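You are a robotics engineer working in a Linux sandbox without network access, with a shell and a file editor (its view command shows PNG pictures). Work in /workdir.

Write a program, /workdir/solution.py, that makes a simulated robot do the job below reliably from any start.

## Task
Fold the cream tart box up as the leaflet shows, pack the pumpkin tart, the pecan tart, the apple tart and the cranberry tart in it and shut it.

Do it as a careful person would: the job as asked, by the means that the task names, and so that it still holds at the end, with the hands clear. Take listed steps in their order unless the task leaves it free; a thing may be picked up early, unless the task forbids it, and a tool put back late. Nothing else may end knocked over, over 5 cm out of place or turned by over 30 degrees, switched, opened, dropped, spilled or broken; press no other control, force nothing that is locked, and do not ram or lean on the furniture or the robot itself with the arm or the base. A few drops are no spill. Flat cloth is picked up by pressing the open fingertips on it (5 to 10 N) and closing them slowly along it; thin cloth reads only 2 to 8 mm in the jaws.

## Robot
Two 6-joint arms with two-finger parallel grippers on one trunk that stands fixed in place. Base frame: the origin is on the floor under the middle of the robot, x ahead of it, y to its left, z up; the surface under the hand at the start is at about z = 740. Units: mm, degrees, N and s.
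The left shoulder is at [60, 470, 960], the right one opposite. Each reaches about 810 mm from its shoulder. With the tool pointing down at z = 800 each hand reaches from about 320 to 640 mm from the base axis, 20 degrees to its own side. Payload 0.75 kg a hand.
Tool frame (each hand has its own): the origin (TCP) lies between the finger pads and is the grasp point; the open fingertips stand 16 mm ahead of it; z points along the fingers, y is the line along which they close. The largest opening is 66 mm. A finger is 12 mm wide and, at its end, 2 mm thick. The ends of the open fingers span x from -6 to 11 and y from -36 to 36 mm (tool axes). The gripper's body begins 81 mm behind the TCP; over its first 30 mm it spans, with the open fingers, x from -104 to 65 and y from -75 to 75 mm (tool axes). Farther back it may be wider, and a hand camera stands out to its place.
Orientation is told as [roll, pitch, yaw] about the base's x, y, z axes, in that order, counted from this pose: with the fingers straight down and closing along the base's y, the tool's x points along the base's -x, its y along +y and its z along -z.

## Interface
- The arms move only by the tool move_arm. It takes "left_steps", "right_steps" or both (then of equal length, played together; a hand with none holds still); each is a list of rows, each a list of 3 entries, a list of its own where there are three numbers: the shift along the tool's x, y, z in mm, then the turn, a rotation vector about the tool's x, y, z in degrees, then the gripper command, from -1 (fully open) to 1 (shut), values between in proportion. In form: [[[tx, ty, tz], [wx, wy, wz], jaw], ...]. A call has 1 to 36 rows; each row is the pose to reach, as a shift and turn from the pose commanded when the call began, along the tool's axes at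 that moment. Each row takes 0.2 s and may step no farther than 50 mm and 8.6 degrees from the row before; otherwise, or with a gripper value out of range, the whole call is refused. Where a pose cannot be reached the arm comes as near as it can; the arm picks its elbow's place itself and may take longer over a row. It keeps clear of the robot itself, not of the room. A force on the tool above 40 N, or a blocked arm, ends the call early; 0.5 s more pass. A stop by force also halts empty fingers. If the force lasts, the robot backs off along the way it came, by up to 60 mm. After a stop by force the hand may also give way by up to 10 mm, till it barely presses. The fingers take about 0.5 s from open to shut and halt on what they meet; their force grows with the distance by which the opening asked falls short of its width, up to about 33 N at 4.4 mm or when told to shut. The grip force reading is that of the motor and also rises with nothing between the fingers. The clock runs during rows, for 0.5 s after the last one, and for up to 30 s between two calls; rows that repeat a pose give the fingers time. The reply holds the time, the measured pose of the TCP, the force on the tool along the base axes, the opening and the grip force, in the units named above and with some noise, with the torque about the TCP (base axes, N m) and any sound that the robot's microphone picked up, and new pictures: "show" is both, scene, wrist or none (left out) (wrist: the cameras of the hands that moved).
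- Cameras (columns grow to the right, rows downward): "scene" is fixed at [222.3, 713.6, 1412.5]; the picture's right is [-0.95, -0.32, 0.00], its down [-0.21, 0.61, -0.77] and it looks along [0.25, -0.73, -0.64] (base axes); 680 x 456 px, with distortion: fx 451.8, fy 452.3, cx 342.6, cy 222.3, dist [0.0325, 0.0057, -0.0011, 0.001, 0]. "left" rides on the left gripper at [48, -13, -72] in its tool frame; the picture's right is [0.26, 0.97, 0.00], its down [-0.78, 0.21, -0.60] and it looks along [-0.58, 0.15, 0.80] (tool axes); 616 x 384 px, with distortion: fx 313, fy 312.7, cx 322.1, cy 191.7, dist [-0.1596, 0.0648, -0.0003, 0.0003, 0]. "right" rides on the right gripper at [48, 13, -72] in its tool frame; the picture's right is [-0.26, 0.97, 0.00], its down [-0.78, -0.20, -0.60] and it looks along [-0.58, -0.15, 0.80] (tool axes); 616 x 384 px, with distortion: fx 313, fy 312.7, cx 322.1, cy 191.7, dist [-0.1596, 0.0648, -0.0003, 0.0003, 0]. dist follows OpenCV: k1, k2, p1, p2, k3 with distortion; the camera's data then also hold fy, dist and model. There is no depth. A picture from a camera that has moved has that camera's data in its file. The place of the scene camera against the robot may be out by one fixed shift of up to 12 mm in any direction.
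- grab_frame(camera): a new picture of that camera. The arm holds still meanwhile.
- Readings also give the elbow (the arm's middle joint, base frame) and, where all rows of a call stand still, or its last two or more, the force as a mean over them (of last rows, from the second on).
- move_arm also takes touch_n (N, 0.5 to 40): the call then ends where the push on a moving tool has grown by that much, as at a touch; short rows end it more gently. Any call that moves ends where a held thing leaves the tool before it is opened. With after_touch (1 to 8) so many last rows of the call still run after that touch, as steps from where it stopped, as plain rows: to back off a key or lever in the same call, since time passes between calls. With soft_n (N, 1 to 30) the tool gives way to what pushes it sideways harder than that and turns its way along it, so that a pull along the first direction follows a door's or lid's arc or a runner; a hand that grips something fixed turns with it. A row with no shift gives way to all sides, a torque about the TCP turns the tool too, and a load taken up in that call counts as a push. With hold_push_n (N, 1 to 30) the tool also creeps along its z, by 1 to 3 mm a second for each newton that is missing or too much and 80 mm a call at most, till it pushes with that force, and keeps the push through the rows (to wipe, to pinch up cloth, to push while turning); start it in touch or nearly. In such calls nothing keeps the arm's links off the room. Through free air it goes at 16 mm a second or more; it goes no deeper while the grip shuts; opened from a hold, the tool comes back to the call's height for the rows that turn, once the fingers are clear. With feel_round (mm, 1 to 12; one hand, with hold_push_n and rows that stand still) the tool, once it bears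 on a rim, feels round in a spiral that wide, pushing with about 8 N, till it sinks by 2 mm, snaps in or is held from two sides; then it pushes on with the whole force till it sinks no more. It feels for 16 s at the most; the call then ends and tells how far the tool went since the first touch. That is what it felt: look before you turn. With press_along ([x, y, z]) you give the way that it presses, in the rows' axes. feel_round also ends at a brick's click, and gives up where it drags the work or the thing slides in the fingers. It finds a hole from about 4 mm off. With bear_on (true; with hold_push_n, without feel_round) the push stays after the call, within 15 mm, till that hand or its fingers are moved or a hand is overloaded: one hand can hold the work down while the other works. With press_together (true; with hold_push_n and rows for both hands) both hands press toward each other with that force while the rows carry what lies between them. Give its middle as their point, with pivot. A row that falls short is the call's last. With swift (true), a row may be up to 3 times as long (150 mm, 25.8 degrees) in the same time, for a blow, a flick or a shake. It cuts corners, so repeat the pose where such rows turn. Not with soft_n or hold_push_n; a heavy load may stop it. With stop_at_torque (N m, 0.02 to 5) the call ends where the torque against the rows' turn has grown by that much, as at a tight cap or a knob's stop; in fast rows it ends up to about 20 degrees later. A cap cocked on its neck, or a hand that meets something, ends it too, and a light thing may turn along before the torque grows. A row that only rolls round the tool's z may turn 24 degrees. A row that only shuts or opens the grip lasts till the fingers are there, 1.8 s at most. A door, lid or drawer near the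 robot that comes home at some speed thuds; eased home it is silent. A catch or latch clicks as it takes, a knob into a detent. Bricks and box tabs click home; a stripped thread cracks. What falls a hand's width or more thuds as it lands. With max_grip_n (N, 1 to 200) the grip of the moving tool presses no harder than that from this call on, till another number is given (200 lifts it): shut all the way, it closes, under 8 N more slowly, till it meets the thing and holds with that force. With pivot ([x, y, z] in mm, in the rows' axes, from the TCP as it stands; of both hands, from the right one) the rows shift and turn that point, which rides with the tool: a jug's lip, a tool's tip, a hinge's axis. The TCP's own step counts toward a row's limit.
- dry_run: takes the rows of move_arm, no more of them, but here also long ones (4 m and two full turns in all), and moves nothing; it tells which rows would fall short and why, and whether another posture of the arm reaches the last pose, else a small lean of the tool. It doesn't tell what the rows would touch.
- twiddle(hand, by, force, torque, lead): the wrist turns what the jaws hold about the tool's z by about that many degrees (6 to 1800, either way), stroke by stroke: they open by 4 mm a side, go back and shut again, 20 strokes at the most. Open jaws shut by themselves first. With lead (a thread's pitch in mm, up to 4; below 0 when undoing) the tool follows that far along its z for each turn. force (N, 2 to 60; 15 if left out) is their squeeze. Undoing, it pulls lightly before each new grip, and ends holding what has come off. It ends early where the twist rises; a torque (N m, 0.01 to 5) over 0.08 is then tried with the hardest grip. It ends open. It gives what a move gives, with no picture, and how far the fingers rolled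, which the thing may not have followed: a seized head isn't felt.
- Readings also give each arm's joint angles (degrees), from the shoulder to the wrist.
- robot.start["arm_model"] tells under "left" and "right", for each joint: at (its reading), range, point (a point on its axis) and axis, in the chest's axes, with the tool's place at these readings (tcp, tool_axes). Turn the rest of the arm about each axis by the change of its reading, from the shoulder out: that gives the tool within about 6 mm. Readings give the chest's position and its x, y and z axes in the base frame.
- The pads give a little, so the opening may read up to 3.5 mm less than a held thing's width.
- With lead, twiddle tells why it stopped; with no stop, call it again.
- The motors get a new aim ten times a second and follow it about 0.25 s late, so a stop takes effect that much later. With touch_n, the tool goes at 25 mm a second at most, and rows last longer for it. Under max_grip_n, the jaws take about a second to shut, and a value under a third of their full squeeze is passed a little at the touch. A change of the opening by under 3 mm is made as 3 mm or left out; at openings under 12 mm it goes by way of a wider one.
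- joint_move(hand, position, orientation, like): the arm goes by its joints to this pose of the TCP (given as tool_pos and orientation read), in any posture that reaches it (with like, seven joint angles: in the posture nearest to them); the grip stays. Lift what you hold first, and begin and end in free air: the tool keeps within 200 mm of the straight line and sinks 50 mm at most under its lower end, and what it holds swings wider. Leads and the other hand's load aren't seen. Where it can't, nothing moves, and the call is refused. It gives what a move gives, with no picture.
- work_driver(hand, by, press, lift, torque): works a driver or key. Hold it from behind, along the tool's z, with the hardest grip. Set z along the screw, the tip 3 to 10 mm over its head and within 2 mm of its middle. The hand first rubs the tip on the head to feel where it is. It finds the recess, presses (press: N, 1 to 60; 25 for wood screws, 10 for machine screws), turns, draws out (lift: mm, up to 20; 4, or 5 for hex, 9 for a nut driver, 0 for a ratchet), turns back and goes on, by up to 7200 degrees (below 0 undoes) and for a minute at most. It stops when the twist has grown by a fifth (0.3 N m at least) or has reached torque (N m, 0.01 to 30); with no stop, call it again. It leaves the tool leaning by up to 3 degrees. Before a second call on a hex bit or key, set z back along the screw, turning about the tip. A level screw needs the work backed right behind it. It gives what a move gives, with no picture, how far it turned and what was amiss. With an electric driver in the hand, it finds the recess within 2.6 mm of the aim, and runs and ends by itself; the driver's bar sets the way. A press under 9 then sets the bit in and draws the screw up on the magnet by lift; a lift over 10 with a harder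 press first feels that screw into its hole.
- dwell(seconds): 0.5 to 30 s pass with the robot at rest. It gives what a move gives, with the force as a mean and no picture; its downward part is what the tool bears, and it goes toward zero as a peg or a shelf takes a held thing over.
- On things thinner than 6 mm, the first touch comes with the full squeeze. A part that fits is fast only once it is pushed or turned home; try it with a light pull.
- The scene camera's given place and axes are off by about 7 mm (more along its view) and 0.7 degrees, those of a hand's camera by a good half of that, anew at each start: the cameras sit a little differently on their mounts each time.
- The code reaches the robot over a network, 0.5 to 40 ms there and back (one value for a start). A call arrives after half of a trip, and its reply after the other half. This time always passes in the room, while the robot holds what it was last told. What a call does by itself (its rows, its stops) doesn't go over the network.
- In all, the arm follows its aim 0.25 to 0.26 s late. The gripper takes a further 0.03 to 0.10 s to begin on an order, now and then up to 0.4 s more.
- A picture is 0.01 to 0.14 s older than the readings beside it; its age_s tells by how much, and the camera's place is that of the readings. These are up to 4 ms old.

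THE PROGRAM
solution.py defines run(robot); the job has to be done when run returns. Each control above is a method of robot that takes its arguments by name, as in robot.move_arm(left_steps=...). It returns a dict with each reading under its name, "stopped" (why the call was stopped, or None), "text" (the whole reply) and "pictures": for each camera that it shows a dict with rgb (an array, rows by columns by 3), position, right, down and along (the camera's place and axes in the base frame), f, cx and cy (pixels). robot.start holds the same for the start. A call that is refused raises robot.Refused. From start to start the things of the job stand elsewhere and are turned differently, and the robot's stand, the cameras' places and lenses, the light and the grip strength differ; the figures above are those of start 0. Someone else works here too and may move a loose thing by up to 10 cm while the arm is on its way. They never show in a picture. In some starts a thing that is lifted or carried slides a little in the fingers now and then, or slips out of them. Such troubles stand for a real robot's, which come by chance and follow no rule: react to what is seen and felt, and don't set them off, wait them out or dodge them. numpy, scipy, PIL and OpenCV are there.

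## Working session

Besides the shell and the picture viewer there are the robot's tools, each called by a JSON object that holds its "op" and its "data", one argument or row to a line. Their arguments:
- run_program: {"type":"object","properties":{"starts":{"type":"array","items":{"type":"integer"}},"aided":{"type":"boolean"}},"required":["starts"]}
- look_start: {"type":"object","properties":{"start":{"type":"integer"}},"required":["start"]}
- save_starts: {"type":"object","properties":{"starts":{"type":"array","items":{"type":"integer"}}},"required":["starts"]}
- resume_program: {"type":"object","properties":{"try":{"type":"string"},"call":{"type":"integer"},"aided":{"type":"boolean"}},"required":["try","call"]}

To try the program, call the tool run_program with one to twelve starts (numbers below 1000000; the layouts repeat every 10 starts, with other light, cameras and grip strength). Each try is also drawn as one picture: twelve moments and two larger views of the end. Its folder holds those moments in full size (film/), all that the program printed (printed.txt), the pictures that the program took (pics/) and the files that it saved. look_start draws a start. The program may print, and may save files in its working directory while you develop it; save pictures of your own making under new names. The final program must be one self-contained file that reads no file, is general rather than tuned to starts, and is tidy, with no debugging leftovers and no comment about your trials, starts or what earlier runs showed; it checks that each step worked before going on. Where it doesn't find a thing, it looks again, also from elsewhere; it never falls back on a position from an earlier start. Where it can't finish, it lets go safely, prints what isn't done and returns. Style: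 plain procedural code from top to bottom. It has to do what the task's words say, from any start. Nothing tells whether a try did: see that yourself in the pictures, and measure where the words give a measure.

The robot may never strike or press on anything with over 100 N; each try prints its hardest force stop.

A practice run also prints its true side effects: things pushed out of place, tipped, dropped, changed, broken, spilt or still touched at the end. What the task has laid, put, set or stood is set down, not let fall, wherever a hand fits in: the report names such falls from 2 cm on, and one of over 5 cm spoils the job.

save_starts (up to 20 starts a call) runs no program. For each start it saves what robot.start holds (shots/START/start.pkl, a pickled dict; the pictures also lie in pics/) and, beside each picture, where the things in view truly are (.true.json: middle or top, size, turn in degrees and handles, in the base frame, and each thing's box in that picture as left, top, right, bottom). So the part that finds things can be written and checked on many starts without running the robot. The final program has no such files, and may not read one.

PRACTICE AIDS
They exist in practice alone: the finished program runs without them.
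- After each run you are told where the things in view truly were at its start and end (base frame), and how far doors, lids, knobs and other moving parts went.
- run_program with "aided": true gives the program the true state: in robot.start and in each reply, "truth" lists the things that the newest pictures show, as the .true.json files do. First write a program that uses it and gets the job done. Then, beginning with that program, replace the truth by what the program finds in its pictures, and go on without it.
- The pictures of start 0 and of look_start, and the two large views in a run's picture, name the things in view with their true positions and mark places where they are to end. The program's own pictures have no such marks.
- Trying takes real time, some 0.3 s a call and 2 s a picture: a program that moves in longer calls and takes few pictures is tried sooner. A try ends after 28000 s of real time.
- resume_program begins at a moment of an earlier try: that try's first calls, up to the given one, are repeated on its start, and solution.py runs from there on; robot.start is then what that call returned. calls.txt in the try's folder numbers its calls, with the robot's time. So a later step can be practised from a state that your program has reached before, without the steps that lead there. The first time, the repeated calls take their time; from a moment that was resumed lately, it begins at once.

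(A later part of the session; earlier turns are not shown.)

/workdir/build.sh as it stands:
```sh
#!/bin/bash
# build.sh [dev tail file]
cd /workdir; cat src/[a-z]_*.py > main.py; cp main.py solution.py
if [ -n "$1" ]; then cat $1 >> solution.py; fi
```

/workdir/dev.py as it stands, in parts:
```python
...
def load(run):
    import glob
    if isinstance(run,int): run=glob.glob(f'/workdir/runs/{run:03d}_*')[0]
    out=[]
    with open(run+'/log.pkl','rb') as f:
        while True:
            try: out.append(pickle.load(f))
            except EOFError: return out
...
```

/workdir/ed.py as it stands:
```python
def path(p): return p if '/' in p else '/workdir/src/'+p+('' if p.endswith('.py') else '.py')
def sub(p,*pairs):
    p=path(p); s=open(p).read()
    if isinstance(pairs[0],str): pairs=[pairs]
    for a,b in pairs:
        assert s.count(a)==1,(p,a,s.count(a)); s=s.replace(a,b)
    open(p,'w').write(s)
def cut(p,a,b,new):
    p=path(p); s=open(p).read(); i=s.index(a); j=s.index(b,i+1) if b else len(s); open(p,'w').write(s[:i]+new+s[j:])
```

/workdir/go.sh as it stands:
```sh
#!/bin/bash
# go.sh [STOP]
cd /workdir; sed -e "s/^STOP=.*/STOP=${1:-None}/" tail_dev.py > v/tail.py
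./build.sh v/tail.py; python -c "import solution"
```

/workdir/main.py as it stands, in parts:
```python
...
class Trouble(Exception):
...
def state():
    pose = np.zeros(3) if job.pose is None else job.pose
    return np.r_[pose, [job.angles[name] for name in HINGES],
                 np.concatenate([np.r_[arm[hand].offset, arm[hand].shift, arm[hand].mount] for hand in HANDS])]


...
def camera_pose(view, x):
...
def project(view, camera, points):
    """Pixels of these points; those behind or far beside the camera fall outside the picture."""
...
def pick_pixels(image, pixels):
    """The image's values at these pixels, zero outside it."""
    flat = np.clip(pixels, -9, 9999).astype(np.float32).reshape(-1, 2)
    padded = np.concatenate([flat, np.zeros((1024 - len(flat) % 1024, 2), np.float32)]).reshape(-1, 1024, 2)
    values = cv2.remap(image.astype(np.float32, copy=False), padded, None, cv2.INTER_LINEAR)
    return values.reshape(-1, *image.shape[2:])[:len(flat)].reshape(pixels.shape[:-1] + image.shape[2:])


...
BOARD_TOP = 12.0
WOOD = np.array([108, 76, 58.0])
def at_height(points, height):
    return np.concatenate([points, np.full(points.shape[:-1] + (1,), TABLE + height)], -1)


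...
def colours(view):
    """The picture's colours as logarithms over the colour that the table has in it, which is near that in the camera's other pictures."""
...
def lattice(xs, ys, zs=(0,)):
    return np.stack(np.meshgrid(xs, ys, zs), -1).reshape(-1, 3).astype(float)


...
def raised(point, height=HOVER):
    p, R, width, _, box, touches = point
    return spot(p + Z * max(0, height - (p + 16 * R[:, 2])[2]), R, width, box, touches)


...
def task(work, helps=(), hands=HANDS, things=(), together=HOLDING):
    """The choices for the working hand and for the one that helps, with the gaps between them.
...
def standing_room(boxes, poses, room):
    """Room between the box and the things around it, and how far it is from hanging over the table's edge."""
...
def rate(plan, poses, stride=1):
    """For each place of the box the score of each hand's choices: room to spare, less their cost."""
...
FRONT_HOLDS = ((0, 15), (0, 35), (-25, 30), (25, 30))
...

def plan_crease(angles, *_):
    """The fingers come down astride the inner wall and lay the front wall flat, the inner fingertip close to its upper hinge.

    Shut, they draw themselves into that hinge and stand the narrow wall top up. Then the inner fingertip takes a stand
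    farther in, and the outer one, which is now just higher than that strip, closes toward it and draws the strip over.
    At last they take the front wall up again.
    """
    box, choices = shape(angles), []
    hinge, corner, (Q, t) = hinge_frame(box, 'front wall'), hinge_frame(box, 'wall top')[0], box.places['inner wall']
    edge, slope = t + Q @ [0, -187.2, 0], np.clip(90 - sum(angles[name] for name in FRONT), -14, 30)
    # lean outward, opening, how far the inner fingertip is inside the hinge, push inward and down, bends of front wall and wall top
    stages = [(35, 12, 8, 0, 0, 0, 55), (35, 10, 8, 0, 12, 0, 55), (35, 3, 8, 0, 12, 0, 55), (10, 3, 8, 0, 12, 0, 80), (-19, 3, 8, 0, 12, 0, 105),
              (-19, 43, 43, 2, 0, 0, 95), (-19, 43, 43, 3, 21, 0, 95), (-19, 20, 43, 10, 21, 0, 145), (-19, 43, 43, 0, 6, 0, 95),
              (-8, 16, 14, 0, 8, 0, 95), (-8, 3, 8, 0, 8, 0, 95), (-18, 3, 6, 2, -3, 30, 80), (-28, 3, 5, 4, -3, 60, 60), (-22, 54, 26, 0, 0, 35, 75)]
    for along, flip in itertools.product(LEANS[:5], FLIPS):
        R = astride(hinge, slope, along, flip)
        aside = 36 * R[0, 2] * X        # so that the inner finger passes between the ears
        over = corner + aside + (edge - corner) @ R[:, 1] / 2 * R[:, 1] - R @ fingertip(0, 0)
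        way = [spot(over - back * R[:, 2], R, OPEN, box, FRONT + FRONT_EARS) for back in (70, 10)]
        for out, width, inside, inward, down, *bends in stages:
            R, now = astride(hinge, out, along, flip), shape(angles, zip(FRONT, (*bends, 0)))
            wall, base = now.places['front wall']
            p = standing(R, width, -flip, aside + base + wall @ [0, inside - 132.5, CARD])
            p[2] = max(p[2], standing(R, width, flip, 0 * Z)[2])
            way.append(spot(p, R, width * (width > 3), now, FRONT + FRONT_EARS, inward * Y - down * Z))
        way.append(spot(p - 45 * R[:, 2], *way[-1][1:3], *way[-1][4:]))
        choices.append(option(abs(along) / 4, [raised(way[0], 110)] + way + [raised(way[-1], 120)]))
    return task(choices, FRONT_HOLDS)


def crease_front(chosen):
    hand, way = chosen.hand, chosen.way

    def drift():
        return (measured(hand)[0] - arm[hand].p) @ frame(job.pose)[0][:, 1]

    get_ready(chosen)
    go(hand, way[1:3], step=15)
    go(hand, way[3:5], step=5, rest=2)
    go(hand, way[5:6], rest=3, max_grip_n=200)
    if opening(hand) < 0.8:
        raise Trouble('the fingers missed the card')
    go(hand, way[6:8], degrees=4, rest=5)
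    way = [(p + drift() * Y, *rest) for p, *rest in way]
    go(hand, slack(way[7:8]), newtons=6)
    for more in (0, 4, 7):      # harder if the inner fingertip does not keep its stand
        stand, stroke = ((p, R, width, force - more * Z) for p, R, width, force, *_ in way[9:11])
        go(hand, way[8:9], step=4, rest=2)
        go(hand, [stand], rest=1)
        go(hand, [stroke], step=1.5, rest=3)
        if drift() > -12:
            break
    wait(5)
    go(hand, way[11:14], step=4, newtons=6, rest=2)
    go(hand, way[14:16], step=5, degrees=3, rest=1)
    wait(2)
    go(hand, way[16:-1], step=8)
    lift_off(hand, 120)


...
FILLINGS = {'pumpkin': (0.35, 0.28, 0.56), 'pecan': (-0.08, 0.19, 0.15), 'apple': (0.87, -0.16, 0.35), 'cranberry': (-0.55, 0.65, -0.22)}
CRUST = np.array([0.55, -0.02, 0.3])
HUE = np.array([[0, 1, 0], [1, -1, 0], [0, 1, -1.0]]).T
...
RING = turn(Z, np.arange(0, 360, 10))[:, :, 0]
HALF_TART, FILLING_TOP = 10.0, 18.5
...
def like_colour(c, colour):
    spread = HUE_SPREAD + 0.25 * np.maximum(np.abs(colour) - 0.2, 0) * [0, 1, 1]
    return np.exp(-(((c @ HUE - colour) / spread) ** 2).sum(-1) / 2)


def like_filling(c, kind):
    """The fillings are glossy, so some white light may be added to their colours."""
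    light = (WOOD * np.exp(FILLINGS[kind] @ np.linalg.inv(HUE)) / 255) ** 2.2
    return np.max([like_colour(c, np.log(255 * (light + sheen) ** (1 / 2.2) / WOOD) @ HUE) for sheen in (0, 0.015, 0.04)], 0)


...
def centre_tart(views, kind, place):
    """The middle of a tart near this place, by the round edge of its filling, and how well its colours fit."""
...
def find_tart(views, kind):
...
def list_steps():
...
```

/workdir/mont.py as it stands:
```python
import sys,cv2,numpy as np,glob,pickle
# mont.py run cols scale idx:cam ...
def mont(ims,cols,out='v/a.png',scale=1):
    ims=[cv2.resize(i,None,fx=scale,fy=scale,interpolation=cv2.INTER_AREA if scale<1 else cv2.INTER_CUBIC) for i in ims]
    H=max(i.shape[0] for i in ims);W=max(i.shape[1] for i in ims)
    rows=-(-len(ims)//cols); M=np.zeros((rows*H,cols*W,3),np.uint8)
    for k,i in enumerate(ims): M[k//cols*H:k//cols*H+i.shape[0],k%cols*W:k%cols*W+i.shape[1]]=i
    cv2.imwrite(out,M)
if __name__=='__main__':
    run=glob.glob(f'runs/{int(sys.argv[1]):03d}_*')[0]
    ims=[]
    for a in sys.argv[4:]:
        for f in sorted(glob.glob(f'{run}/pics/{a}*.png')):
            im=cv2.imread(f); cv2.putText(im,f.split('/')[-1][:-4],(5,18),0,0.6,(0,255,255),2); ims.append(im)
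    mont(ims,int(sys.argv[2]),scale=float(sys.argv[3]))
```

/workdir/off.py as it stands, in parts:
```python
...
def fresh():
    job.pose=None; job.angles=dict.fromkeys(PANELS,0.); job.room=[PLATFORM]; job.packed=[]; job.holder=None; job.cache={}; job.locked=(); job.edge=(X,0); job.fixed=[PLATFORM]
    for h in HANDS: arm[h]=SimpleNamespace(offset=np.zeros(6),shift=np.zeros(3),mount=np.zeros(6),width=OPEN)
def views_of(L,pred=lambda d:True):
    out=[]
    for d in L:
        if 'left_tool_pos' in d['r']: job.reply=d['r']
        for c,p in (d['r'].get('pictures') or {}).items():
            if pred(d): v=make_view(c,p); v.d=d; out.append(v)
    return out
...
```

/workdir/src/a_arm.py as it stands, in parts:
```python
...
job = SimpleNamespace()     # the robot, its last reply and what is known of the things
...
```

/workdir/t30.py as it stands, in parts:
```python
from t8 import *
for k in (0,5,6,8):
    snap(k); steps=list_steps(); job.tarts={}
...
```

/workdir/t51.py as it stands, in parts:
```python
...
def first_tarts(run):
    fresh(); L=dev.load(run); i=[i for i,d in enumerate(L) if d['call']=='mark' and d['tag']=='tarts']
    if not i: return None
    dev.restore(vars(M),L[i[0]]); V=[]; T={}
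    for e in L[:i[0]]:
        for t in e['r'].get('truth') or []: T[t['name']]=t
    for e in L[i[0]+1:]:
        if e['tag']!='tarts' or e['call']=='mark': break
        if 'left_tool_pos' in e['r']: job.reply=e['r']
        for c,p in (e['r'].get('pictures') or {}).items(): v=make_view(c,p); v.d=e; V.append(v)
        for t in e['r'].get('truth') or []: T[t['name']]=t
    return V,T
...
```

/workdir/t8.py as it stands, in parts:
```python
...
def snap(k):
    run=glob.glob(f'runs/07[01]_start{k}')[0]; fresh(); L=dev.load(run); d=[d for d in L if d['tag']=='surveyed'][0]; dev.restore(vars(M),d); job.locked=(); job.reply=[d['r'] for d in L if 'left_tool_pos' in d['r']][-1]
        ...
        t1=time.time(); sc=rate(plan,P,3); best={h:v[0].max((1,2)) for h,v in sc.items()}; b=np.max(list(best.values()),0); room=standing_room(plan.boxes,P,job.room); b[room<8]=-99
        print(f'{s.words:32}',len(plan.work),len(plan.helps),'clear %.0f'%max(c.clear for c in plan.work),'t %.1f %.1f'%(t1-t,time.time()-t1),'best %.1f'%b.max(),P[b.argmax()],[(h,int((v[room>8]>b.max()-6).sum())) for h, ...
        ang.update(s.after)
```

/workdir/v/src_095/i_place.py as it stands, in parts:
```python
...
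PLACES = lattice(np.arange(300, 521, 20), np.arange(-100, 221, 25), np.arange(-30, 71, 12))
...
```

```bash
cd /workdir && sed -i 's/job.fixed=\[PLATFORM\]$/job.fixed=[PLATFORM]; job.woods={}/' off.py && cat src/i_place.py | sed -n 1,125p && cat > t57.py <<'E'
from t8 import *
import re,inspect
src=inspect.getsource(M.plan_crease)
def var(*pairs):
    s=src
    for a,b in pairs: assert a in s,a; s=s.replace(a,b)
    G=dict(vars(M)); exec(s,G); return G['plan_crease']
V={'now':var(),
 'open in place':var(('(-22, 54, 26, 0, 0, 35, 75)','(-28, 50, 27, 0, 0, 45, 75)')),
 'lean22':var(('(-28, 3, 5, 4, -3, 60, 60)','(-20, 3, 5, 4, -3, 58, 60)'),('(-22, 54, 26, 0, 0, 35, 75)','(-18, 54, 26, 0, 0, 38, 75)')),
 'lean22 noback':var(('(-28, 3, 5, 4, -3, 60, 60)','(-20, 3, 5, 4, -3, 58, 60)'),('(-22, 54, 26, 0, 0, 35, 75)','(-18, 54, 26, 0, 0, 38, 75)'),('p - 45 *','p - 1 *')),
 'first 28':var(('(35, 12, 8, 0, 0, 0, 55), (35, 10, 8, 0, 12, 0, 55), (35, 3,','(28, 12, 8, 0, 0, 0, 55), (28, 10, 8, 0, 12, 0, 55), (28, 3,')),
}
for lay in (0,5):
    snap(lay); steps=list_steps(); A=steps[12].before
    for n,f in V.items():
        p=f(A); sc=np.max([s[0].max((1,2)) for s in rate(p,PLACES,3).values()],0); sc=np.where(standing_room(p.boxes,PLACES,job.room)>8,sc,-99)
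        print(lay,n,'gap max',p.gaps.max(),'best %.1f'%sc.max(),PLACES[sc.argmax()],[(t,int((sc>t).sum())) for t in (4,0,-4,-8)])
E
python t57.py
```

```text
# ---------------------------------------------------------------- sliding the box to where the hands reach

PLACES = lattice(np.arange(300, 521, 20), np.arange(-100, 221, 25), np.arange(-30, 71, 12))


def suits(plan, poses):
    """How well each of these places of the box suits a step."""
    score = 2 * standing_room(plan.boxes, poses, job.room) - 20
    live = score > -18
    if live.any():
        score[live] = np.minimum(score[live], np.max([s[0].max((1, 2)) for s in rate(plan, poses[live], 3).values()], 0))
    return np.where(live, score, -99)


def standing_walls():
    return [name for name in SIDES + ('front wall',) * bool(job.locked) if 65 < job.angles[name] < 110]


def best_places(steps):
    """Places for the box, best first, that suit as many of the coming steps as can be done without moving it again."""
    places = PLACES if standing_walls() else lattice(np.arange(300, 521, 10), np.arange(-100, 221, 15), job.pose[2:])
    worst, total = np.zeros((2, len(places)))
    for k, step in enumerate(steps):
        loss = (step.scores() if places is PLACES else suits(step.nominal(), places)) - step.scores().max()
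        if k and np.minimum(worst, loss).max() < -4 and not step.follows:
            break
        worst, total = np.minimum(worst, loss), total + loss
    way = np.abs(places - job.pose) @ [1 / 100, 1 / 100, 1 / 20]
    return places[np.argsort(-(worst + total / 4 - way))[:12]]


def drag_path(goal):
    """Places that the box can slide through to the goal without touching anything, or None."""
    boxes = [shape(job.angles)]
    need = min(8, standing_room(boxes, job.pose[None], job.room)[0] - 0.5)
    detours = lattice((0, -40, 40, -80), (0, -40, 40, 80), (0, -15, 15))
    for detour in detours[np.argsort(np.abs(detours).sum(1))]:
        middle = (job.pose + goal) / 2 + detour
        path = np.vstack([np.linspace(job.pose, middle, 9)[:-1], np.linspace(middle, goal, 9)])
        if standing_room(boxes, path, job.room).min() >= need:
            return path
    return None


def follow(choices, path):
    """The hand and the choice with which it goes farthest along the path, and the places that it gets through."""
    choices, found = task(choices).work, []
    for hand in HANDS:
        room, posture = reach_room(hand, choices, path, job.room)
        room = np.minimum.accumulate(np.where(posture == posture[0], np.minimum(room, [c.clear for c in choices]), -1))
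        found += [((r > 3).sum(), r[r > 3].min(initial=ENOUGH) - c.cost, hand, c.way, k) for c, r, k in zip(choices, room.T, posture[0])]
    count, _, hand, way, posture = max(found, key=lambda f: f[:2])
    if count < 3:
        raise Trouble('no hand can move the box')
    get_ready(SimpleNamespace(hand=hand, way=way, posture=posture, help=None))
    return hand, way, np.vstack([job.pose, path[1:count]])


def drag(path):
    """Press the fingertips on the floor of the flat blank and slide it along the path."""
    box, choices = shape(job.angles), []
    for heading, lean in itertools.product(range(0, 360, 20), (0, 15, -15, 30, -30)):
        R = turn(Z, heading) @ turn(Y, lean) @ DOWN
        down = spot(standing(R, OPEN, 0, 2 * CARD * Z), R, OPEN, box)
        choices.append(option(abs(lean) / 6, [raised(down), down]))
    hand, way, path = follow(choices, path)
    p, R, *_ = way[-1]
    go(hand, [(p + 15 * Z, R, OPEN, NO_FORCE)], step=30)
    go(hand, [(p + 2 * Z, R, OPEN, NO_FORCE), (p, R, OPEN, -22 * Z)], step=8, rest=1, newtons=7)
    pulls = 6 * unit(np.diff(path, axis=0) * [1, 1, 0] + 1e-6) - 22 * Z
    move(hand, [(*placed(way[-1:], pose)[0][:3], pull) for pose, pull in zip(path[1:], pulls)], step=10, gliding=True)
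    job.pose = path[-1]
    lift_off(hand)


def carry(path):
    """Take a standing wall by its faces and draw the box along the path."""
    box, choices = shape(job.angles), []
    for name, offset, slant, flip in itertools.product(standing_walls(), (0, -35, 35), LEANS, FLIPS):
        panel, (Q, t) = PANELS[name], box.places[name]
        R, tip = Q @ tool_axes(turn(Z, slant) @ -panel.outward, flip * Z), panel.hinge + 32 * panel.outward + offset * panel.axis
        down = spot(t + Q @ tip - R @ fingertip(0, 0) + 3 * Y * (name == 'front wall'), R, 26, box, family(name))
        choices.append(option(abs(slant) / 6 + abs(offset) / 20, [raised(down), down]))
    hand, way, path = follow(choices, path)
    go(hand, way[-1:], step=14)
    grip(hand, 0, rest=1, max_grip_n=200)
    if not 1 < opening(hand) < 14:
        raise Trouble('the fingers missed the wall')
    lifted = [(way[-1][0] + 2 * Z, way[-1][1], 0, NO_FORCE)]
    move(hand, [placed(lifted, pose)[0] for pose in path], step=12, degrees=3)
    inside = {kind: in_frame(job.pose, middle) for kind, middle in job.tarts.items() if is_packed(kind)}
    job.pose = path[-1]
    job.tarts.update({kind: on_table(middle) for kind, middle in inside.items()})
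    furnish()
    shift(hand, -2 * Z, rest=1)
    grip(hand, 26, rest=1)
    lift_off(hand)


def expect(step, angles):
    """Lay a step out for a box that comes to it with these angles; both results are worked out when first asked for."""
    step.before = dict(angles)
    step.nominal = functools.cache(lambda: step.plan(step.before, step.name, step.top))
    step.scores = functools.cache(lambda: suits(step.nominal(), PLACES))


def make_room(steps):
    """Slide the box elsewhere if the first of these steps, with those that must follow it there, cannot well be done where it is."""
    group = steps[:1] + list(itertools.takewhile(lambda step: step.follows, steps[1:]))
    job.suited = [step.words for step in group]
    for tolerance in (6, 9, 12):
        for step in group:
            expect(step, job.angles)
        if all(suits(step.nominal(), job.pose[None])[0] > step.scores().max() - tolerance for step in group):
            return
        path = next((path for path in map(drag_path, best_places(steps)) if path is not None), None)
        if path is None or np.abs(path[-1] - path[0]).max() < 4:
            return
        (carry if standing_walls() else drag)(path)
        look(wide=True)
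0 now gap max 27.30025433047615 best 4.5 [380.   0.  42.] [(4, 1), (0, 2), (-4, 18), (-8, 29)]
0 open in place gap max 27.30025433047615 best 3.7 [380.   0.  42.] [(4, 0), (0, 2), (-4, 15), (-8, 26)]
0 lean22 gap max 33.95516746965933 best 10.0 [380.  50.  -6.] [(4, 2), (0, 12), (-4, 42), (-8, 57)]
0 lean22 noback gap max 33.95516746965933 best 10.0 [380.  50.  -6.] [(4, 2), (0, 12), (-4, 42), (-8, 58)]
0 first 28 gap max 27.30025433047615 best 4.5 [380.   0.  42.] [(4, 2), (0, 6), (-4, 35), (-8, 49)]
5 now gap max 27.30025433047615 best 6.8 [320.  50.  18.] [(4, 3), (0, 3), (-4, 6), (-8, 11)]
5 open in place gap max 27.30025433047615 best 0.1 [320.  50.  18.] [(4, 0), (0, 1), (-4, 6), (-8, 9)]
5 lean22 gap max 33.95516746965933 best 8.9 [320.  75.   6.] [(4, 7), (0, 10), (-4, 17), (-8, 22)]
5 lean22 noback gap max 33.95516746965933 best 8.9 [320.  75.   6.] [(4, 7), (0, 10), (-4, 17), (-8, 22)]
5 first 28 gap max 27.30025433047615 best 6.8 [320.  50.  18.] [(4, 2), (0, 3), (-4, 6), (-8, 10)]
```

```bash
cd /workdir && python - <<'E'
from ed import sub
sub('f_steps',("(-18, 3, 6, 2, -3, 30, 80), (-28, 3, 5, 4, -3, 60, 60), (-22, 54, 26, 0, 0, 35, 75)]","(-16, 3, 6, 2, -3, 25, 80), (-19, 3, 5, 4, -3, 51, 60), (-19, 54, 26, 0, 0, 36, 75)]"),
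("    way = [(p + drift() * Y, *rest) for p, *rest in way]\n","    felt = drift()\n    way = [(p + felt * Y, *rest) for p, *rest in way]\n"))
s=open('t57.py').read()
i=s.index("V={"); j=s.index("for lay")
s=s[:i]+'''V={'now':var(),
 'holds':var(('FRONT_HOLDS','((0, 35), (-25, 30), (25, 30), (0, 55), (-40, 45), (40, 45))')),
 'holds2':var(('FRONT_HOLDS','((0, 35), (0, 55), (-30, 40), (30, 40))')),
 'first 28':var(('(35, 12, 8, 0, 0, 0, 55), (35, 10, 8, 0, 12, 0, 55), (35, 3,','(28, 12, 8, 0, 0, 0, 55), (28, 10, 8, 0, 12, 0, 55), (28, 3,')),
 'leans':var(('LEANS[:5]','LEANS')),
}
'''+s[j:].replace('(0,5)','(0,5,6,8)')
open('t57.py','w').write(s)
E
./go.sh; python t57.py
```

```text
0 now gap max 39.196655855787625 best 10.0 [380.  50.  -6.] [(4, 2), (0, 14), (-4, 44), (-8, 62)]
0 holds gap max 55.85251693235968 best 10.1 [380.  50.  -6.] [(4, 4), (0, 29), (-4, 47), (-8, 68)]
0 holds2 gap max 55.85251693235968 best 11.2 [380.  50.  -6.] [(4, 2), (0, 30), (-4, 49), (-8, 68)]
0 first 28 gap max 39.196655855787625 best 10.2 [380.  50.  -6.] [(4, 9), (0, 24), (-4, 71), (-8, 101)]
0 leans gap max 47.26757498585968 best 10.0 [380.  50.  -6.] [(4, 2), (0, 14), (-4, 44), (-8, 62)]
5 now gap max 39.196655855787625 best 8.9 [320.  75.   6.] [(4, 6), (0, 10), (-4, 17), (-8, 22)]
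5 holds gap max 55.85251693235968 best 9.1 [320.  75.   6.] [(4, 6), (0, 13), (-4, 17), (-8, 24)]
5 holds2 gap max 55.85251693235968 best 10.4 [320.  50.  18.] [(4, 8), (0, 15), (-4, 18), (-8, 24)]
5 first 28 gap max 39.196655855787625 best 8.6 [320.  50.  18.] [(4, 7), (0, 10), (-4, 19), (-8, 23)]
5 leans gap max 47.26757498585968 best 8.9 [320.  75.   6.] [(4, 6), (0, 10), (-4, 17), (-8, 22)]
6 now gap max 39.196655855787625 best 10.2 [400.  25.  -6.] [(4, 14), (0, 17), (-4, 36), (-8, 47)]
6 holds gap max 55.85251693235968 best 10.3 [400.  25.  -6.] [(4, 14), (0, 28), (-4, 41), (-8, 48)]
6 holds2 gap max 55.85251693235968 best 11.4 [400.  25.  -6.] [(4, 15), (0, 29), (-4, 41), (-8, 48)]
6 first 28 gap max 39.196655855787625 best 10.2 [400.  25.  -6.] [(4, 14), (0, 22), (-4, 43), (-8, 56)]
6 leans gap max 47.26757498585968 best 10.2 [400.  25.  -6.] [(4, 14), (0, 17), (-4, 36), (-8, 47)]
8 now gap max 39.196655855787625 best -0.5 [360.  75.  18.] [(4, 0), (0, 0), (-4, 3), (-8, 6)]
8 holds gap max 55.85251693235968 best 0.7 [360.  75.  18.] [(4, 0), (0, 3), (-4, 5), (-8, 7)]
8 holds2 gap max 55.85251693235968 best 0.7 [360.  75.  18.] [(4, 0), (0, 3), (-4, 5), (-8, 7)]
8 first 28 gap max 39.196655855787625 best -0.5 [360.  75.  18.] [(4, 0), (0, 0), (-4, 4), (-8, 8)]
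8 leans gap max 47.26757498585968 best -0.5 [360.  75.  18.] [(4, 0), (0, 0), (-4, 3), (-8, 6)]
```

```bash
cd /workdir && python - <<'E'
from ed import sub
sub('f_steps',("""[raised(way[-1], 120)]))
    return task(choices, FRONT_HOLDS)""","""[raised(way[-1], 120)]))
    return task(choices, ((0, 35), (0, 55), (-30, 40), (30, 40)))"""))
E
./go.sh; timeout 250 python t51.py 091_start81 091_start86 091_start88 091_start93 2>&1 | grep -v "^ " | cut -c1-120
```

```text
091_start81 2 [ 468. -292.   87.] [472.0, -290.0, 746.0]
board [ 468. -298.   84.] 0.52292895
pumpkin [ 424.25 -248.7   762.  ] fit 0.68 err [-2.75 -4.7   0.  ] model (0.35, 0.28, 0.56)
pecan [ 419.05 -334.    762.  ] fit 0.65 err [-2.95 -4.    0.  ] model (-0.08, 0.19, 0.15)
apple [ 520.25 -256.    762.  ] fit 0.85 err [-2.75 -6.    0.  ] model (0.87, -0.16, 0.35)
cranberry [ 513.75 -342.    762.  ] fit 0.74 err [-3.25 -6.    0.  ] model (-0.55, 0.65, -0.22)
091_start86 8 [ 588. -124.  -36.] [590.0, -121.0, 746.0]
board [ 588. -124.  -36.] 0.3149646
pumpkin [ 524.7 -134.   762. ] fit 0.23 err [-1.3 -1.   0. ] model (0.35, 0.28, 0.56)
pecan [ 783.1 -387.1  750. ] fit 0.07 err [ 189.1 -202.1  -12. ] model (-0.08, 0.19, 0.15)
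apple [587.3  -57.75 762.  ] fit 0.34 err [ 2.3  -0.75  0.  ] model (0.87, -0.16, 0.35)
cranberry [ 655.3 -110.   762. ] fit 0.47 err [ 2.3 -1.   0. ] model (-0.55, 0.65, -0.22)
091_start88 2 [594. -94. -48.] [595.0, -95.0, 746.0]
board [594. -94. -48.] 0.5612345
pumpkin [530.25 -92.7  762.  ] fit 0.57 err [0.25 1.3  0.  ] model (0.35, 0.28, 0.56)
pecan [ 588. -158.  762.] fit 0.72 err [1. 1. 0.] model (-0.08, 0.19, 0.15)
apple [603.75 -30.95 762.  ] fit 0.71 err [1.75 0.05 0.  ] model (0.87, -0.16, 0.35)
cranberry [661.05 -94.95 762.  ] fit 0.78 err [2.05 0.05 0.  ] model (-0.55, 0.65, -0.22)
091_start93 2 [ 408. -280.   78.] [405.0, -283.0, 746.0]
board [ 408. -280.   78.] 0.57534
pumpkin [ 372.25 -228.45  762.  ] fit 0.69 err [5.25 2.55 0.  ] model (0.35, 0.28, 0.56)
pecan [ 352.25 -312.45  762.  ] fit 0.74 err [3.25 2.55 0.  ] model (-0.08, 0.19, 0.15)
apple [ 464.25 -249.55  762.  ] fit 0.88 err [3.25 2.45 0.  ] model (0.87, -0.16, 0.35)
cranberry [ 446.7  -333.05  762.  ] fit 0.81 err [3.7  2.95 0.  ] model (-0.55, 0.65, -0.22)
```

```bash
cd /workdir && python - <<'E'
from ed import sub
sub('/workdir/t51.py',("    for e in L[:i[0]]:\n","    job.woods={}\n    for v in views_of(L[:i[0]])[3:]: colours(v)\n    for e in L[:i[0]]:\n"))
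E
timeout 400 python t51.py 091_start86 091_start82 091_start84 091_start85 091_start87 091_start89 091_start90 090_start6{1,5,6,7} 2>&1 | grep -v "^ " | awk '/^0/{printf "\n%s ",$1} /^board/{printf "b %.2f ",$NF} /fit/{for(i=1;i<NF;i++) if($i=="fit") printf "%s %s ",$1,$(i+1)}'
```

```text
091_start86 b 0.62 pumpkin 0.41 pecan 0.64 apple 0.84 cranberry 0.81 
091_start82 b 0.64 pumpkin 0.52 pecan 0.78 apple 0.86 cranberry 0.82 
091_start84 b 0.67 pumpkin 0.77 pecan 0.82 apple 0.79 cranberry 0.74 
091_start85 b 0.58 pumpkin 0.80 pecan 0.82 apple 0.88 cranberry 0.83 
091_start87 b 0.56 pumpkin 0.58 pecan 0.64 apple 0.93 cranberry 0.73 
091_start89 b 0.70 pumpkin 0.69 pecan 0.77 apple 0.72 cranberry 0.76 
091_start90 b 0.67 pumpkin 0.76 pecan 0.82 apple 0.82 cranberry 0.71 
090_start61 b 0.68 pumpkin 0.65 pecan 0.81 apple 0.84 cranberry 0.79 
090_start65 b 0.58 pumpkin 0.76 pecan 0.84 apple 0.92 cranberry 0.84 
090_start66 b 0.64 pumpkin 0.47 pecan 0.69 apple 0.81 cranberry 0.82 
090_start67 b 0.66 pumpkin 0.56 pecan 0.72 apple 0.86 cranberry 0.71 
```

```bash
cd /workdir && timeout 400 python t51.py 091_start86 090_start66 091_start82 091_start87 091_start85 091_start84 2>&1 | grep -A3 "^pumpkin" | grep -v "at truth\|^--" | cut -c1-150; sed -n 110,128p src/g_pack.py
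```

```text
pumpkin [ 525.55 -133.3   762.  ] fit 0.41 err [-0.45 -0.3   0.  ] model (0.35, 0.28, 0.56)
     fill [0.08 0.36 0.69] 0.35 crust [0.26 0.05 0.38] 0.48 table [92.74 63.87 49.11]
     fill [0.37 0.29 0.52] 0.46 crust [0.5  0.02 0.32] 0.75 table [86.54 57.88 42.83]
pumpkin [ 526.  -132.7  762. ] fit 0.47 err [0.  0.3 0. ] model (0.35, 0.28, 0.56)
     fill [0.16 0.36 0.65] 0.44 crust [0.34 0.06 0.39] 0.48 table [112.7   76.37  60.  ]
     fill [0.37 0.3  0.51] 0.49 crust [0.54 0.03 0.33] 0.77 table [102.72  67.61  51.01]
pumpkin [ 398.95 -278.45  762.  ] fit 0.52 err [-4.05 -8.45  0.  ] model (0.35, 0.28, 0.56)
     fill [0.57 0.15 0.18] 0.52 crust [ 0.64 -0.02  0.31] 0.92 table [94.17 65.8  50.33]
     fill [0.54 0.16 0.17] 0.53 crust [0.55 0.03 0.32] 0.89 table [93.44 67.32 53.35]
pumpkin [ 439.3 -225.3  762. ] fit 0.58 err [ 0.3 -3.3  0. ] model (0.35, 0.28, 0.56)
     fill [0.54 0.13 0.15] 0.48 crust [0.55 0.   0.29] 0.87 table [82.58 57.48 45.75]
     fill [0.44 0.21 0.33] 0.68 crust [0.57 0.   0.29] 0.89 table [91.23 63.79 50.92]
pumpkin [513.3 -88.  762. ] fit 0.80 err [3.3 3.  0. ] model (0.35, 0.28, 0.56)
     fill [0.31 0.25 0.34] 0.80 crust [0.41 0.03 0.35] 0.87 table [103.15  72.3   55.68]
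     fill [0.31 0.25 0.33] 0.81 crust [0.41 0.03 0.35] 0.87 table [113.26  79.57  61.48]
pumpkin [ 361.3  -296.95  762.  ] fit 0.77 err [-2.7   1.05  0.  ] model (0.35, 0.28, 0.56)
     fill [0.48 0.2  0.23] 0.78 crust [0.57 0.01 0.32] 0.87 table [110.69  75.39  56.01]
     fill [0.49 0.24 0.34] 0.80 crust [0.61 0.02 0.33] 0.90 table [106.51  73.97  56.2 ]
            board, fit = search_board(views, job.board)
            if fit > 0.35:
                job.board = board
            middle, fit = find_tart(views, kind)
        job.tarts[kind] = middle
    furnish()


def tart_blocks(middles):
    return [block(turn(Z, a), middle, (-24, -11, -HALF_TART), (24, 11, HALF_TART)) for middle in middles for a in (0, 45, 90, 135)]


def is_packed(kind):
    return (np.abs(in_frame(job.pose, job.tarts[kind])[:2] - [0, 1.5]) < [45, 40]).all()


def furnish():
    """Bring the list of things that the arms keep clear of up to date."""
    loose = [middle for middle in job.tarts.values() if support(middle[:2]) == 0]
```

```bash
cd /workdir && cat > t58.py <<'E'
from t51 import *
ims=[]
for run in sys.argv[1:]:
    V,T=first_tarts(glob.glob(f'runs/{run}*')[0]); m,fit=find_tart(V[:2],'pumpkin')
    for v in V[:2]:
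        g=lattice(np.arange(-30,30,.3),np.arange(-30,30,.3)); P=project(v,camera_pose(v,state()),at_height(m[:2],BOARD_TOP+FILLING_TOP)+g.reshape(200,200,3))
        im=pick_pixels(v.rgb,P)[...,::-1].astype(np.uint8); l=like_filling(pick_pixels(colours(v),P),'pumpkin')
        ims.append(np.vstack([im,cv2.cvtColor((l*255).astype(np.uint8),cv2.COLOR_GRAY2BGR)]))
        r=pick_pixels(colours(v),project(v,camera_pose(v,state()),at_height(m[:2],BOARD_TOP+FILLING_TOP)+np.array((9,12,15,17))[:,None,None]*RING))
        print(run,like_filling(r,'pumpkin').mean(1),np.std(r@HUE,1)[2],np.median(r@HUE,1)[2])
cv2.imwrite('v/a.png',np.hstack(ims))
E
python t58.py 091_start86 090_start66 091_start82
```

```text
091_start86 [0.32 0.39 0.39 0.44] [0.09 0.05 0.32] [0.05 0.37 0.75]
091_start86 [0.4  0.52 0.47 0.52] [0.2  0.11 0.37] [0.35 0.31 0.59]
090_start66 [0.38 0.48 0.47 0.55] [0.08 0.05 0.25] [0.14 0.37 0.66]
090_start66 [0.4  0.56 0.52 0.57] [0.15 0.1  0.34] [0.36 0.31 0.61]
091_start82 [0.4  0.55 0.6  0.62] [0.17 0.12 0.19] [0.53 0.2  0.25]
091_start82 [0.43 0.56 0.59 0.61] [0.19 0.12 0.17] [0.48 0.21 0.23]
```

View /workdir/v/a.png

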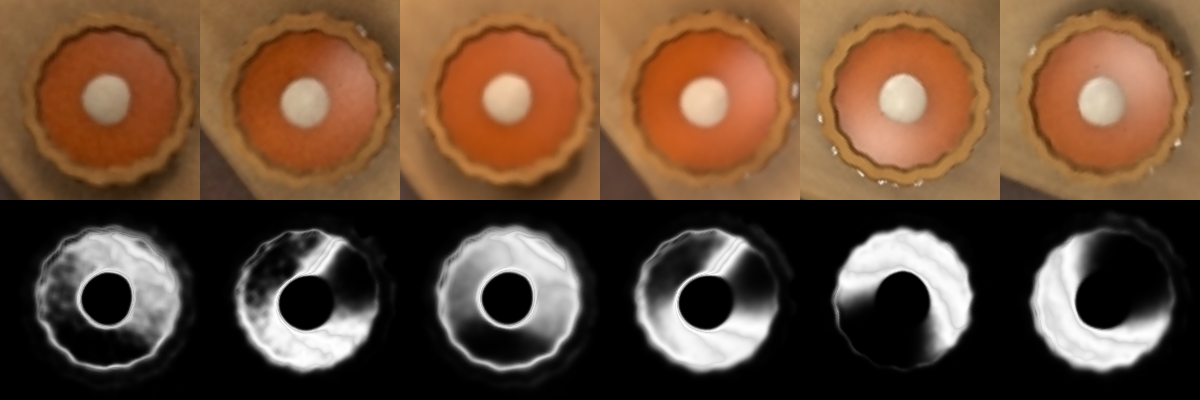

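```bash
cd /workdir && cat > t59.py <<'E'
from t51 import *
D=[]
for run in sorted(glob.glob('runs/09[01]*')+glob.glob('runs/089*')):
    try: V,T=first_tarts(run)
    except Exception as e: continue
    if len(V)<2: continue
    job.board=np.array([*T['serving board']['centre'][:2],T['serving board']['yaw']],float); S={}
    for kind in FILLINGS:
        m,fit=centre_tart(V[:2],kind,np.array(T[kind+' tart']['centre'][:2],float))
        S[kind]=np.array([pick_pixels(colours(v),project(v,camera_pose(v,state()),at_height(m[:2],BOARD_TOP+FILLING_TOP)+np.array((9,12,15,22,23.5))[:,None,None]*RING)) for v in V[:2]])
    D.append((run[5:],S))
pickle.dump(D,open('v/fills.pkl','wb')); print(len(D))
E
timeout 560 python t59.py; cat > t60.py <<'E'
from off import *
np.set_printoptions(precision=2,suppress=True,linewidth=200)
D=pickle.load(open('v/fills.pkl','rb'))
def like(c,kind,sheens):
    light=(WOOD*np.exp(FILLINGS[kind]@np.linalg.inv(HUE))/255)**2.2
    return np.max([like_colour(c,np.log(255*(light+s)**(1/2.2)/WOOD)@HUE) for s in sheens],0)
def show(name,f):
    A=np.array([[[f(S[t],k) for t in FILLINGS] for k in FILLINGS] for _,S in D]); print(name)
    for i,k in enumerate(FILLINGS): print('  ',k,'own min %.2f'%A[:,i,i].min(),'others max',np.delete(A[:,i].max(0),i),'least margin %.2f'%(A[:,i,i]-np.delete(A[:,i],i,1).max(1)).min())
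show('now',lambda c,k:like(c[:,:3],k,(0,.015,.04)).mean())
show('wide',lambda c,k:like(c[:,:3],k,(0,.015,.04)+((-.019,-.012) if k=='pumpkin' else ())).mean())
show('wide2',lambda c,k:like(c[:,:3],k,(0,.015,.04)+((-.019,-.012,.08) if k=='pumpkin' else ())).mean())
for k in FILLINGS: print(k,np.percentile([np.median(S[k][v,:3,:,1])-np.median(S[k][v,3:,:,1]) for _,S in D for v in (0,1)],[0,10,50,90,100]),np.percentile([np.median(S[k][v,3:,:,1]) for _,S in D for v in (0,1)],[0,10,50,90,100]))
print('crust',np.min([like_colour(S[k][:,3:],CRUST).max(1).mean() for _,S in D for k in S]))
E
python t60.py
```

```text
36
now
   pumpkin own min 0.30 others max [0.16 0.   0.  ] least margin 0.13
   pecan own min 0.61 others max [0.28 0.   0.03] least margin 0.35
   apple own min 0.50 others max [0.02 0.   0.  ] least margin 0.50
   cranberry own min 0.69 others max [0.   0.05 0.  ] least margin 0.64
wide
   pumpkin own min 0.30 others max [0.16 0.   0.  ] least margin 0.13
   pecan own min 0.61 others max [0.28 0.   0.03] least margin 0.35
   apple own min 0.50 others max [0.02 0.   0.  ] least margin 0.50
   cranberry own min 0.69 others max [0.   0.05 0.  ] least margin 0.64
wide2
   pumpkin own min 0.36 others max [0.33 0.   0.  ] least margin 0.06
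   pecan own min 0.61 others max [0.28 0.   0.03] least margin 0.35
   apple own min 0.50 others max [0.02 0.   0.  ] least margin 0.50
   cranberry own min 0.69 others max [0.   0.05 0.  ] least margin 0.64
pumpkin [-0.31 -0.16 -0.09 -0.02  0.04] [0.22 0.37 0.5  0.61 0.68]
pecan [-0.74 -0.69 -0.53 -0.48 -0.4 ] [0.27 0.39 0.48 0.61 0.65]
apple [0.28 0.33 0.36 0.4  0.45] [0.36 0.45 0.55 0.6  0.64]
cranberry [-1.32 -1.22 -1.11 -0.9  -0.76] [0.35 0.48 0.54 0.62 0.64]
crust 0.6193102462447678
```

```bash
cd /workdir && cat >> t60.py <<'E'
print()
def lc(c,colour,g):
    spread=np.array([g,.07,.13])+0.25*np.maximum(np.abs(colour)-0.2,0)*[0,1,1]
    return np.exp(-(((c@HUE-colour)/spread)**2).sum(-1)/2)
def like2(c,kind,sheens,g):
    light=(WOOD*np.exp(FILLINGS[kind]@np.linalg.inv(HUE))/255)**2.2
    return np.max([lc(c,np.log(255*(light+s)**(1/2.2)/WOOD)@HUE,g) for s in sheens],0)
rel=lambda c:c[:,:3]-(np.median(c[:,3:,:,1],(1,2))-0.52)[:,None,None,None]
for g in (.45,.3,.2):
  show(f'rel {g}',lambda c,k:like2(rel(c),k,(0,.015,.04)+((-.019,-.012,.08,.14) if k=='pumpkin' else ()),g).mean())
for q in (65,80):
  show(f'pct {q}',lambda c,k:np.percentile(like(c[:,:3],k,(0,.015,.04)),q))
for n,S in D:
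    a=like(S['pumpkin'][:,:3],'pumpkin',(0,.015,.04)).mean()
    if a<.5: print(n,'%.2f'%a,[np.percentile(S['pumpkin'][v,1:3].reshape(-1,3)@HUE,[15,50,85],axis=0).T.ravel() for v in (0,1)],np.median(S['pecan'][:,:3].reshape(-1,3)@HUE,0))
E
python t60.py | tail -32
```

```text
rel 0.45
   pumpkin own min 0.43 others max [0.41 0.   0.01] least margin 0.14
   pecan own min 0.64 others max [0.29 0.   0.03] least margin 0.43
   apple own min 0.49 others max [0.02 0.   0.  ] least margin 0.49
   cranberry own min 0.69 others max [0.   0.05 0.  ] least margin 0.64
rel 0.3
   pumpkin own min 0.42 others max [0.2  0.   0.01] least margin 0.32
   pecan own min 0.61 others max [0.14 0.   0.03] least margin 0.53
   apple own min 0.48 others max [0.02 0.   0.  ] least margin 0.48
   cranberry own min 0.62 others max [0.   0.04 0.  ] least margin 0.58
rel 0.2
   pumpkin own min 0.41 others max [0.05 0.   0.  ] least margin 0.39
   pecan own min 0.55 others max [0.04 0.   0.02] least margin 0.54
   apple own min 0.46 others max [0.01 0.   0.  ] least margin 0.46
   cranberry own min 0.51 others max [0.   0.04 0.  ] least margin 0.48
pct 65
   pumpkin own min 0.47 others max [0.21 0.   0.  ] least margin 0.26
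   pecan own min 0.80 others max [0.47 0.   0.  ] least margin 0.36
   apple own min 0.62 others max [0.01 0.   0.  ] least margin 0.62
   cranberry own min 0.79 others max [0.   0.06 0.  ] least margin 0.74
pct 80
   pumpkin own min 0.66 others max [0.26 0.   0.  ] least margin 0.43
   pecan own min 0.87 others max [0.55 0.   0.  ] least margin 0.36
   apple own min 0.84 others max [0.04 0.   0.  ] least margin 0.84
   cranberry own min 0.87 others max [0.01 0.07 0.  ] least margin 0.80
089_start40 0.49 [array([ 0.23,  0.4 ,  0.77, -0.04,  0.21,  0.3 , -0.09,  0.23,  0.56]), array([ 0.41,  0.49,  0.74,  0.  ,  0.21,  0.27, -0.05,  0.33,  0.55])] [-0.25  0.2   0.11]
089_start44 0.30 [array([-0.14,  0.48,  0.62, -0.09,  0.04,  0.21,  0.03,  0.2 ,  0.35]), array([ 0.49,  0.56,  0.79, -0.06,  0.16,  0.22, -0.01,  0.35,  0.52])] [-0.02  0.16  0.06]
089_start56 0.45 [array([0.03, 0.1 , 0.21, 0.29, 0.37, 0.41, 0.37, 0.67, 1.07]), array([0.18, 0.35, 0.57, 0.15, 0.31, 0.37, 0.14, 0.62, 1.03])] [-0.19  0.17  0.08]
090_start64 0.32 [array([ 0.27,  0.46,  0.57, -0.03,  0.1 ,  0.2 ,  0.01,  0.19,  0.34]), array([ 0.43,  0.47,  0.67, -0.03,  0.15,  0.19, -0.02,  0.31,  0.47])] [-0.13  0.16  0.04]
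090_start66 0.47 [array([0.07, 0.15, 0.24, 0.3 , 0.37, 0.41, 0.4 , 0.67, 1.04]), array([0.25, 0.37, 0.59, 0.14, 0.3 , 0.37, 0.1 , 0.55, 0.96])] [-0.15  0.18  0.09]
091_start86 0.41 [array([-0.01,  0.07,  0.17,  0.3 ,  0.37,  0.41,  0.39,  0.74,  1.13]), array([0.17, 0.36, 0.61, 0.12, 0.3 , 0.37, 0.11, 0.56, 0.97])] [-0.2   0.17  0.09]
```

```bash
cd /workdir && sed -n 128,230p src/g_pack.py; grep -n "HUE_SPREAD\|like_colour\|like_filling" src/*.py | cut -c1-60
```

```text
    loose = [middle for middle in job.tarts.values() if support(middle[:2]) == 0]
    job.room = job.fixed + [board_block(job.board)] + [block(np.eye(3), middle, (-27, -27, -10), (27, 27, 14)) for middle in loose]
    job.packed = [block(np.eye(3), job.tarts[kind], (-27, -27, -10), (27, 27, 12)) for kind in job.tarts if is_packed(kind)]


def grasp_choices(box, middle, leans, width):
    """Ways to bring the fingers down on both sides of a tart."""
    choices = []
    for lean, heading in itertools.product(leans, range(0, 360, 10)):
        R = turn(Z, heading) @ turn(Y, -lean) @ DOWN
        way = [spot(middle + (1 + up) * Z - R @ [2.5, 0, 11], R, width, box) for up in (75, 27, 0)]
        choices.append(option(abs(lean) / 7, way, lean=lean, heading=heading))
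    return choices


def takes(kind, box):
    """The ways in which a hand can take this tart, in the box's frame, best first and with their scores."""
    middles = {name: in_frame(job.pose, middle) for name, middle in job.tarts.items()}
    choices = grasp_choices(box, middles.pop(kind), TART_LEANS, OPEN)
    choices = [c for c in choices if clearance(c, tart_blocks(middles.values())) > 0]
    found = []
    for hand in HANDS if choices else ():
        room, posture = reach_room(hand, choices, job.pose[None], job.fixed)
        found += [(min(2 * r, c.clear) - c.cost, hand, c, k) for c, r, k in zip(choices, room[0], posture[0]) if r > 0]
    if not found:
        raise Trouble(f'no hand reaches the {kind} tart')
    return sorted(found, key=lambda f: -f[0])


def allot_slots():
    """The tarts that are farthest away need the most lean, so they get the slots that are farthest from the arm."""
    shoulder = SHOULDER[nearest_hand(at_height(job.board[:2], 0))]
    job.slots = dict(zip(sorted(FILLINGS, key=lambda kind: -np.linalg.norm(job.tarts[kind] - shoulder)), SLOTS))


def plan_put(angles, kind, _):
    _, hand, take, _ = takes(kind, SimpleNamespace(blocks={}))[0]
    earlier = [job.slots[name] for name in itertools.takewhile(kind.__ne__, FILLINGS)]
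    return task(grasp_choices(shape(angles), job.slots[kind], {take.lean, -take.lean}, 58), hands=(hand,), things=tart_blocks(earlier))


def carry_way(hand, take, put, posture, others):
    """The way from the tart's place to its slot, no higher than need be, or None if the arm cannot follow it."""
    (p0, R0, _, _, box, _), p1 = take.way[-1], put.way[-1][0]
    blocks, way = [*box.blocks.values(), *tart_blocks(others)], []
    turned, count = (put.heading - take.heading + 180) % 360 - 180, int(np.linalg.norm(p1 - p0) / 20) + 3
    for t in np.linspace(0, 1, count):
        p, R = (p0 + t * (p1 - p0)) * [1, 1, 0], turn(Z, t * turned) @ R0
        points = np.vstack([HAND_POINTS @ R.T, finger_points(50)[::2] @ R.T, R @ [2.5, 0, 11] + 30 * RING - (HALF_TART + 1) * Z])
        height = next((z for z in range(44, 200, 4) if distance(points + p + z * Z, blocks).min() > 9), 200)
        way.append([p + height * Z, R, 0, NO_FORCE])
    heights = np.pad([p[2] for p, *_ in way], 1, 'edge')
    for k, point in enumerate(way):
        point[0][2] = heights[k:k + 3].max()
    q, room = inverse(hand, *(np.array(part) for part in list(zip(*placed(way + [put.way[-1]])))[:2]))
    return way if room[posture].min() > 2 and np.abs(np.diff(q[posture], axis=0)).max() < 30 else None


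def plan_carry(kind):
    """How to take a tart and where and how to put it: the hand keeps its lean, so that the tart stays level."""
    others = [in_frame(job.pose, middle) for name, middle in job.tarts.items() if name != kind]
    free = [slot for slot in SLOTS if all(np.linalg.norm((slot - other)[:2]) > 53 for other in others)]
    options, pairs = takes(kind, shape(job.angles)), []
    for slot in free:
        for hand in {hand for _, hand, *_ in options}:
            leans = {take.lean for _, by, take, _ in options if by == hand}
            puts = [c for c in grasp_choices(shape(job.angles), slot, leans, 58) if clearance(c, tart_blocks(others)) > 0]
            rooms = reach_room(hand, puts, job.pose[None], job.room)[0][0] if puts else []
            pairs += [(min(room, put.clear) + score - 20 * (slot != job.slots[kind]).any() - abs((put.heading - take.heading + 180) % 360 - 180) / 25, hand, take, put, posture)
                      for put, room in zip(puts, rooms) if room > 0 for score, by, take, posture in options if by == hand and take.lean == put.lean]
    for _, hand, take, put, posture in sorted(pairs, key=lambda pair: -pair[0])[:40]:
        way = carry_way(hand, take, put, posture, others)
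        if way:
            return SimpleNamespace(hand=hand, posture=posture, take=take.way, way=way, put=put.way)
    raise Trouble(f'no way into the box for the {kind} tart')


def pack(kind):
    """Carry one tart from where it stands to a free slot."""
    plan = plan_carry(kind)
    hand = plan.hand
    park(OTHER[hand])
    hover(hand, plan.take, plan.posture)
    go(hand, plan.take[:2], step=20)
    if not rim_shows(still_photo(hand), job.tarts[kind]) and np.abs(job.doubted - job.tarts[kind]).max() > 3:
        job.doubted = job.tarts[kind]
        raise Trouble(f'the {kind} tart is not where it was')
    go(hand, plan.take[1:], step=8, rest=1)
    grip(hand, 0, rest=1, max_grip_n=4)
    try:
        held = opening(hand)
        if not 38 < held < 58:
            raise Trouble(f'the fingers missed the {kind} tart')
        for way, step in ((plan.way[:1], 12), (plan.way[1:], 25), ([(plan.put[-1][0] + 8 * Z, plan.put[-1][1], 0, NO_FORCE)], 10)):
            go(hand, way, step=step)
            if opening(hand) < held - 8:
                job.tarts[kind] = arm[hand].p
                raise Trouble(f'the {kind} tart slipped out of the fingers')
        shift(hand, -8.5 * Z, step=4, rest=1)
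        job.tarts[kind] = at_height((arm[hand].p + arm[hand].R @ [2.5, 0, 11])[:2], SLOTS[0, 2])
    finally:
        grip(hand, 58, rest=2, max_grip_n=200)
    go(hand, plan.put[-2::-1], step=12)
src/g_pack.py:9:HUE_SPREAD = np.array([0.45, 0.07, 0.13])
src/g_pack.py:16:def like_colour(c, colour):
src/g_pack.py:17:    spread = HUE_SPREAD + 0.25 * np.maximum
src/g_pack.py:21:def like_filling(c, kind):
src/g_pack.py:24:    return np.max([like_colour(c, np.log(25
src/g_pack.py:42:    across = (CRUST - FILLINGS[kind]) / HUE
src/g_pack.py:59:    fits = np.array([[like_filling(rings(vi
src/g_pack.py:60:                      like_colour(rings(vie
src/g_pack.py:70:        for pose, _ in search(views, lambda
```

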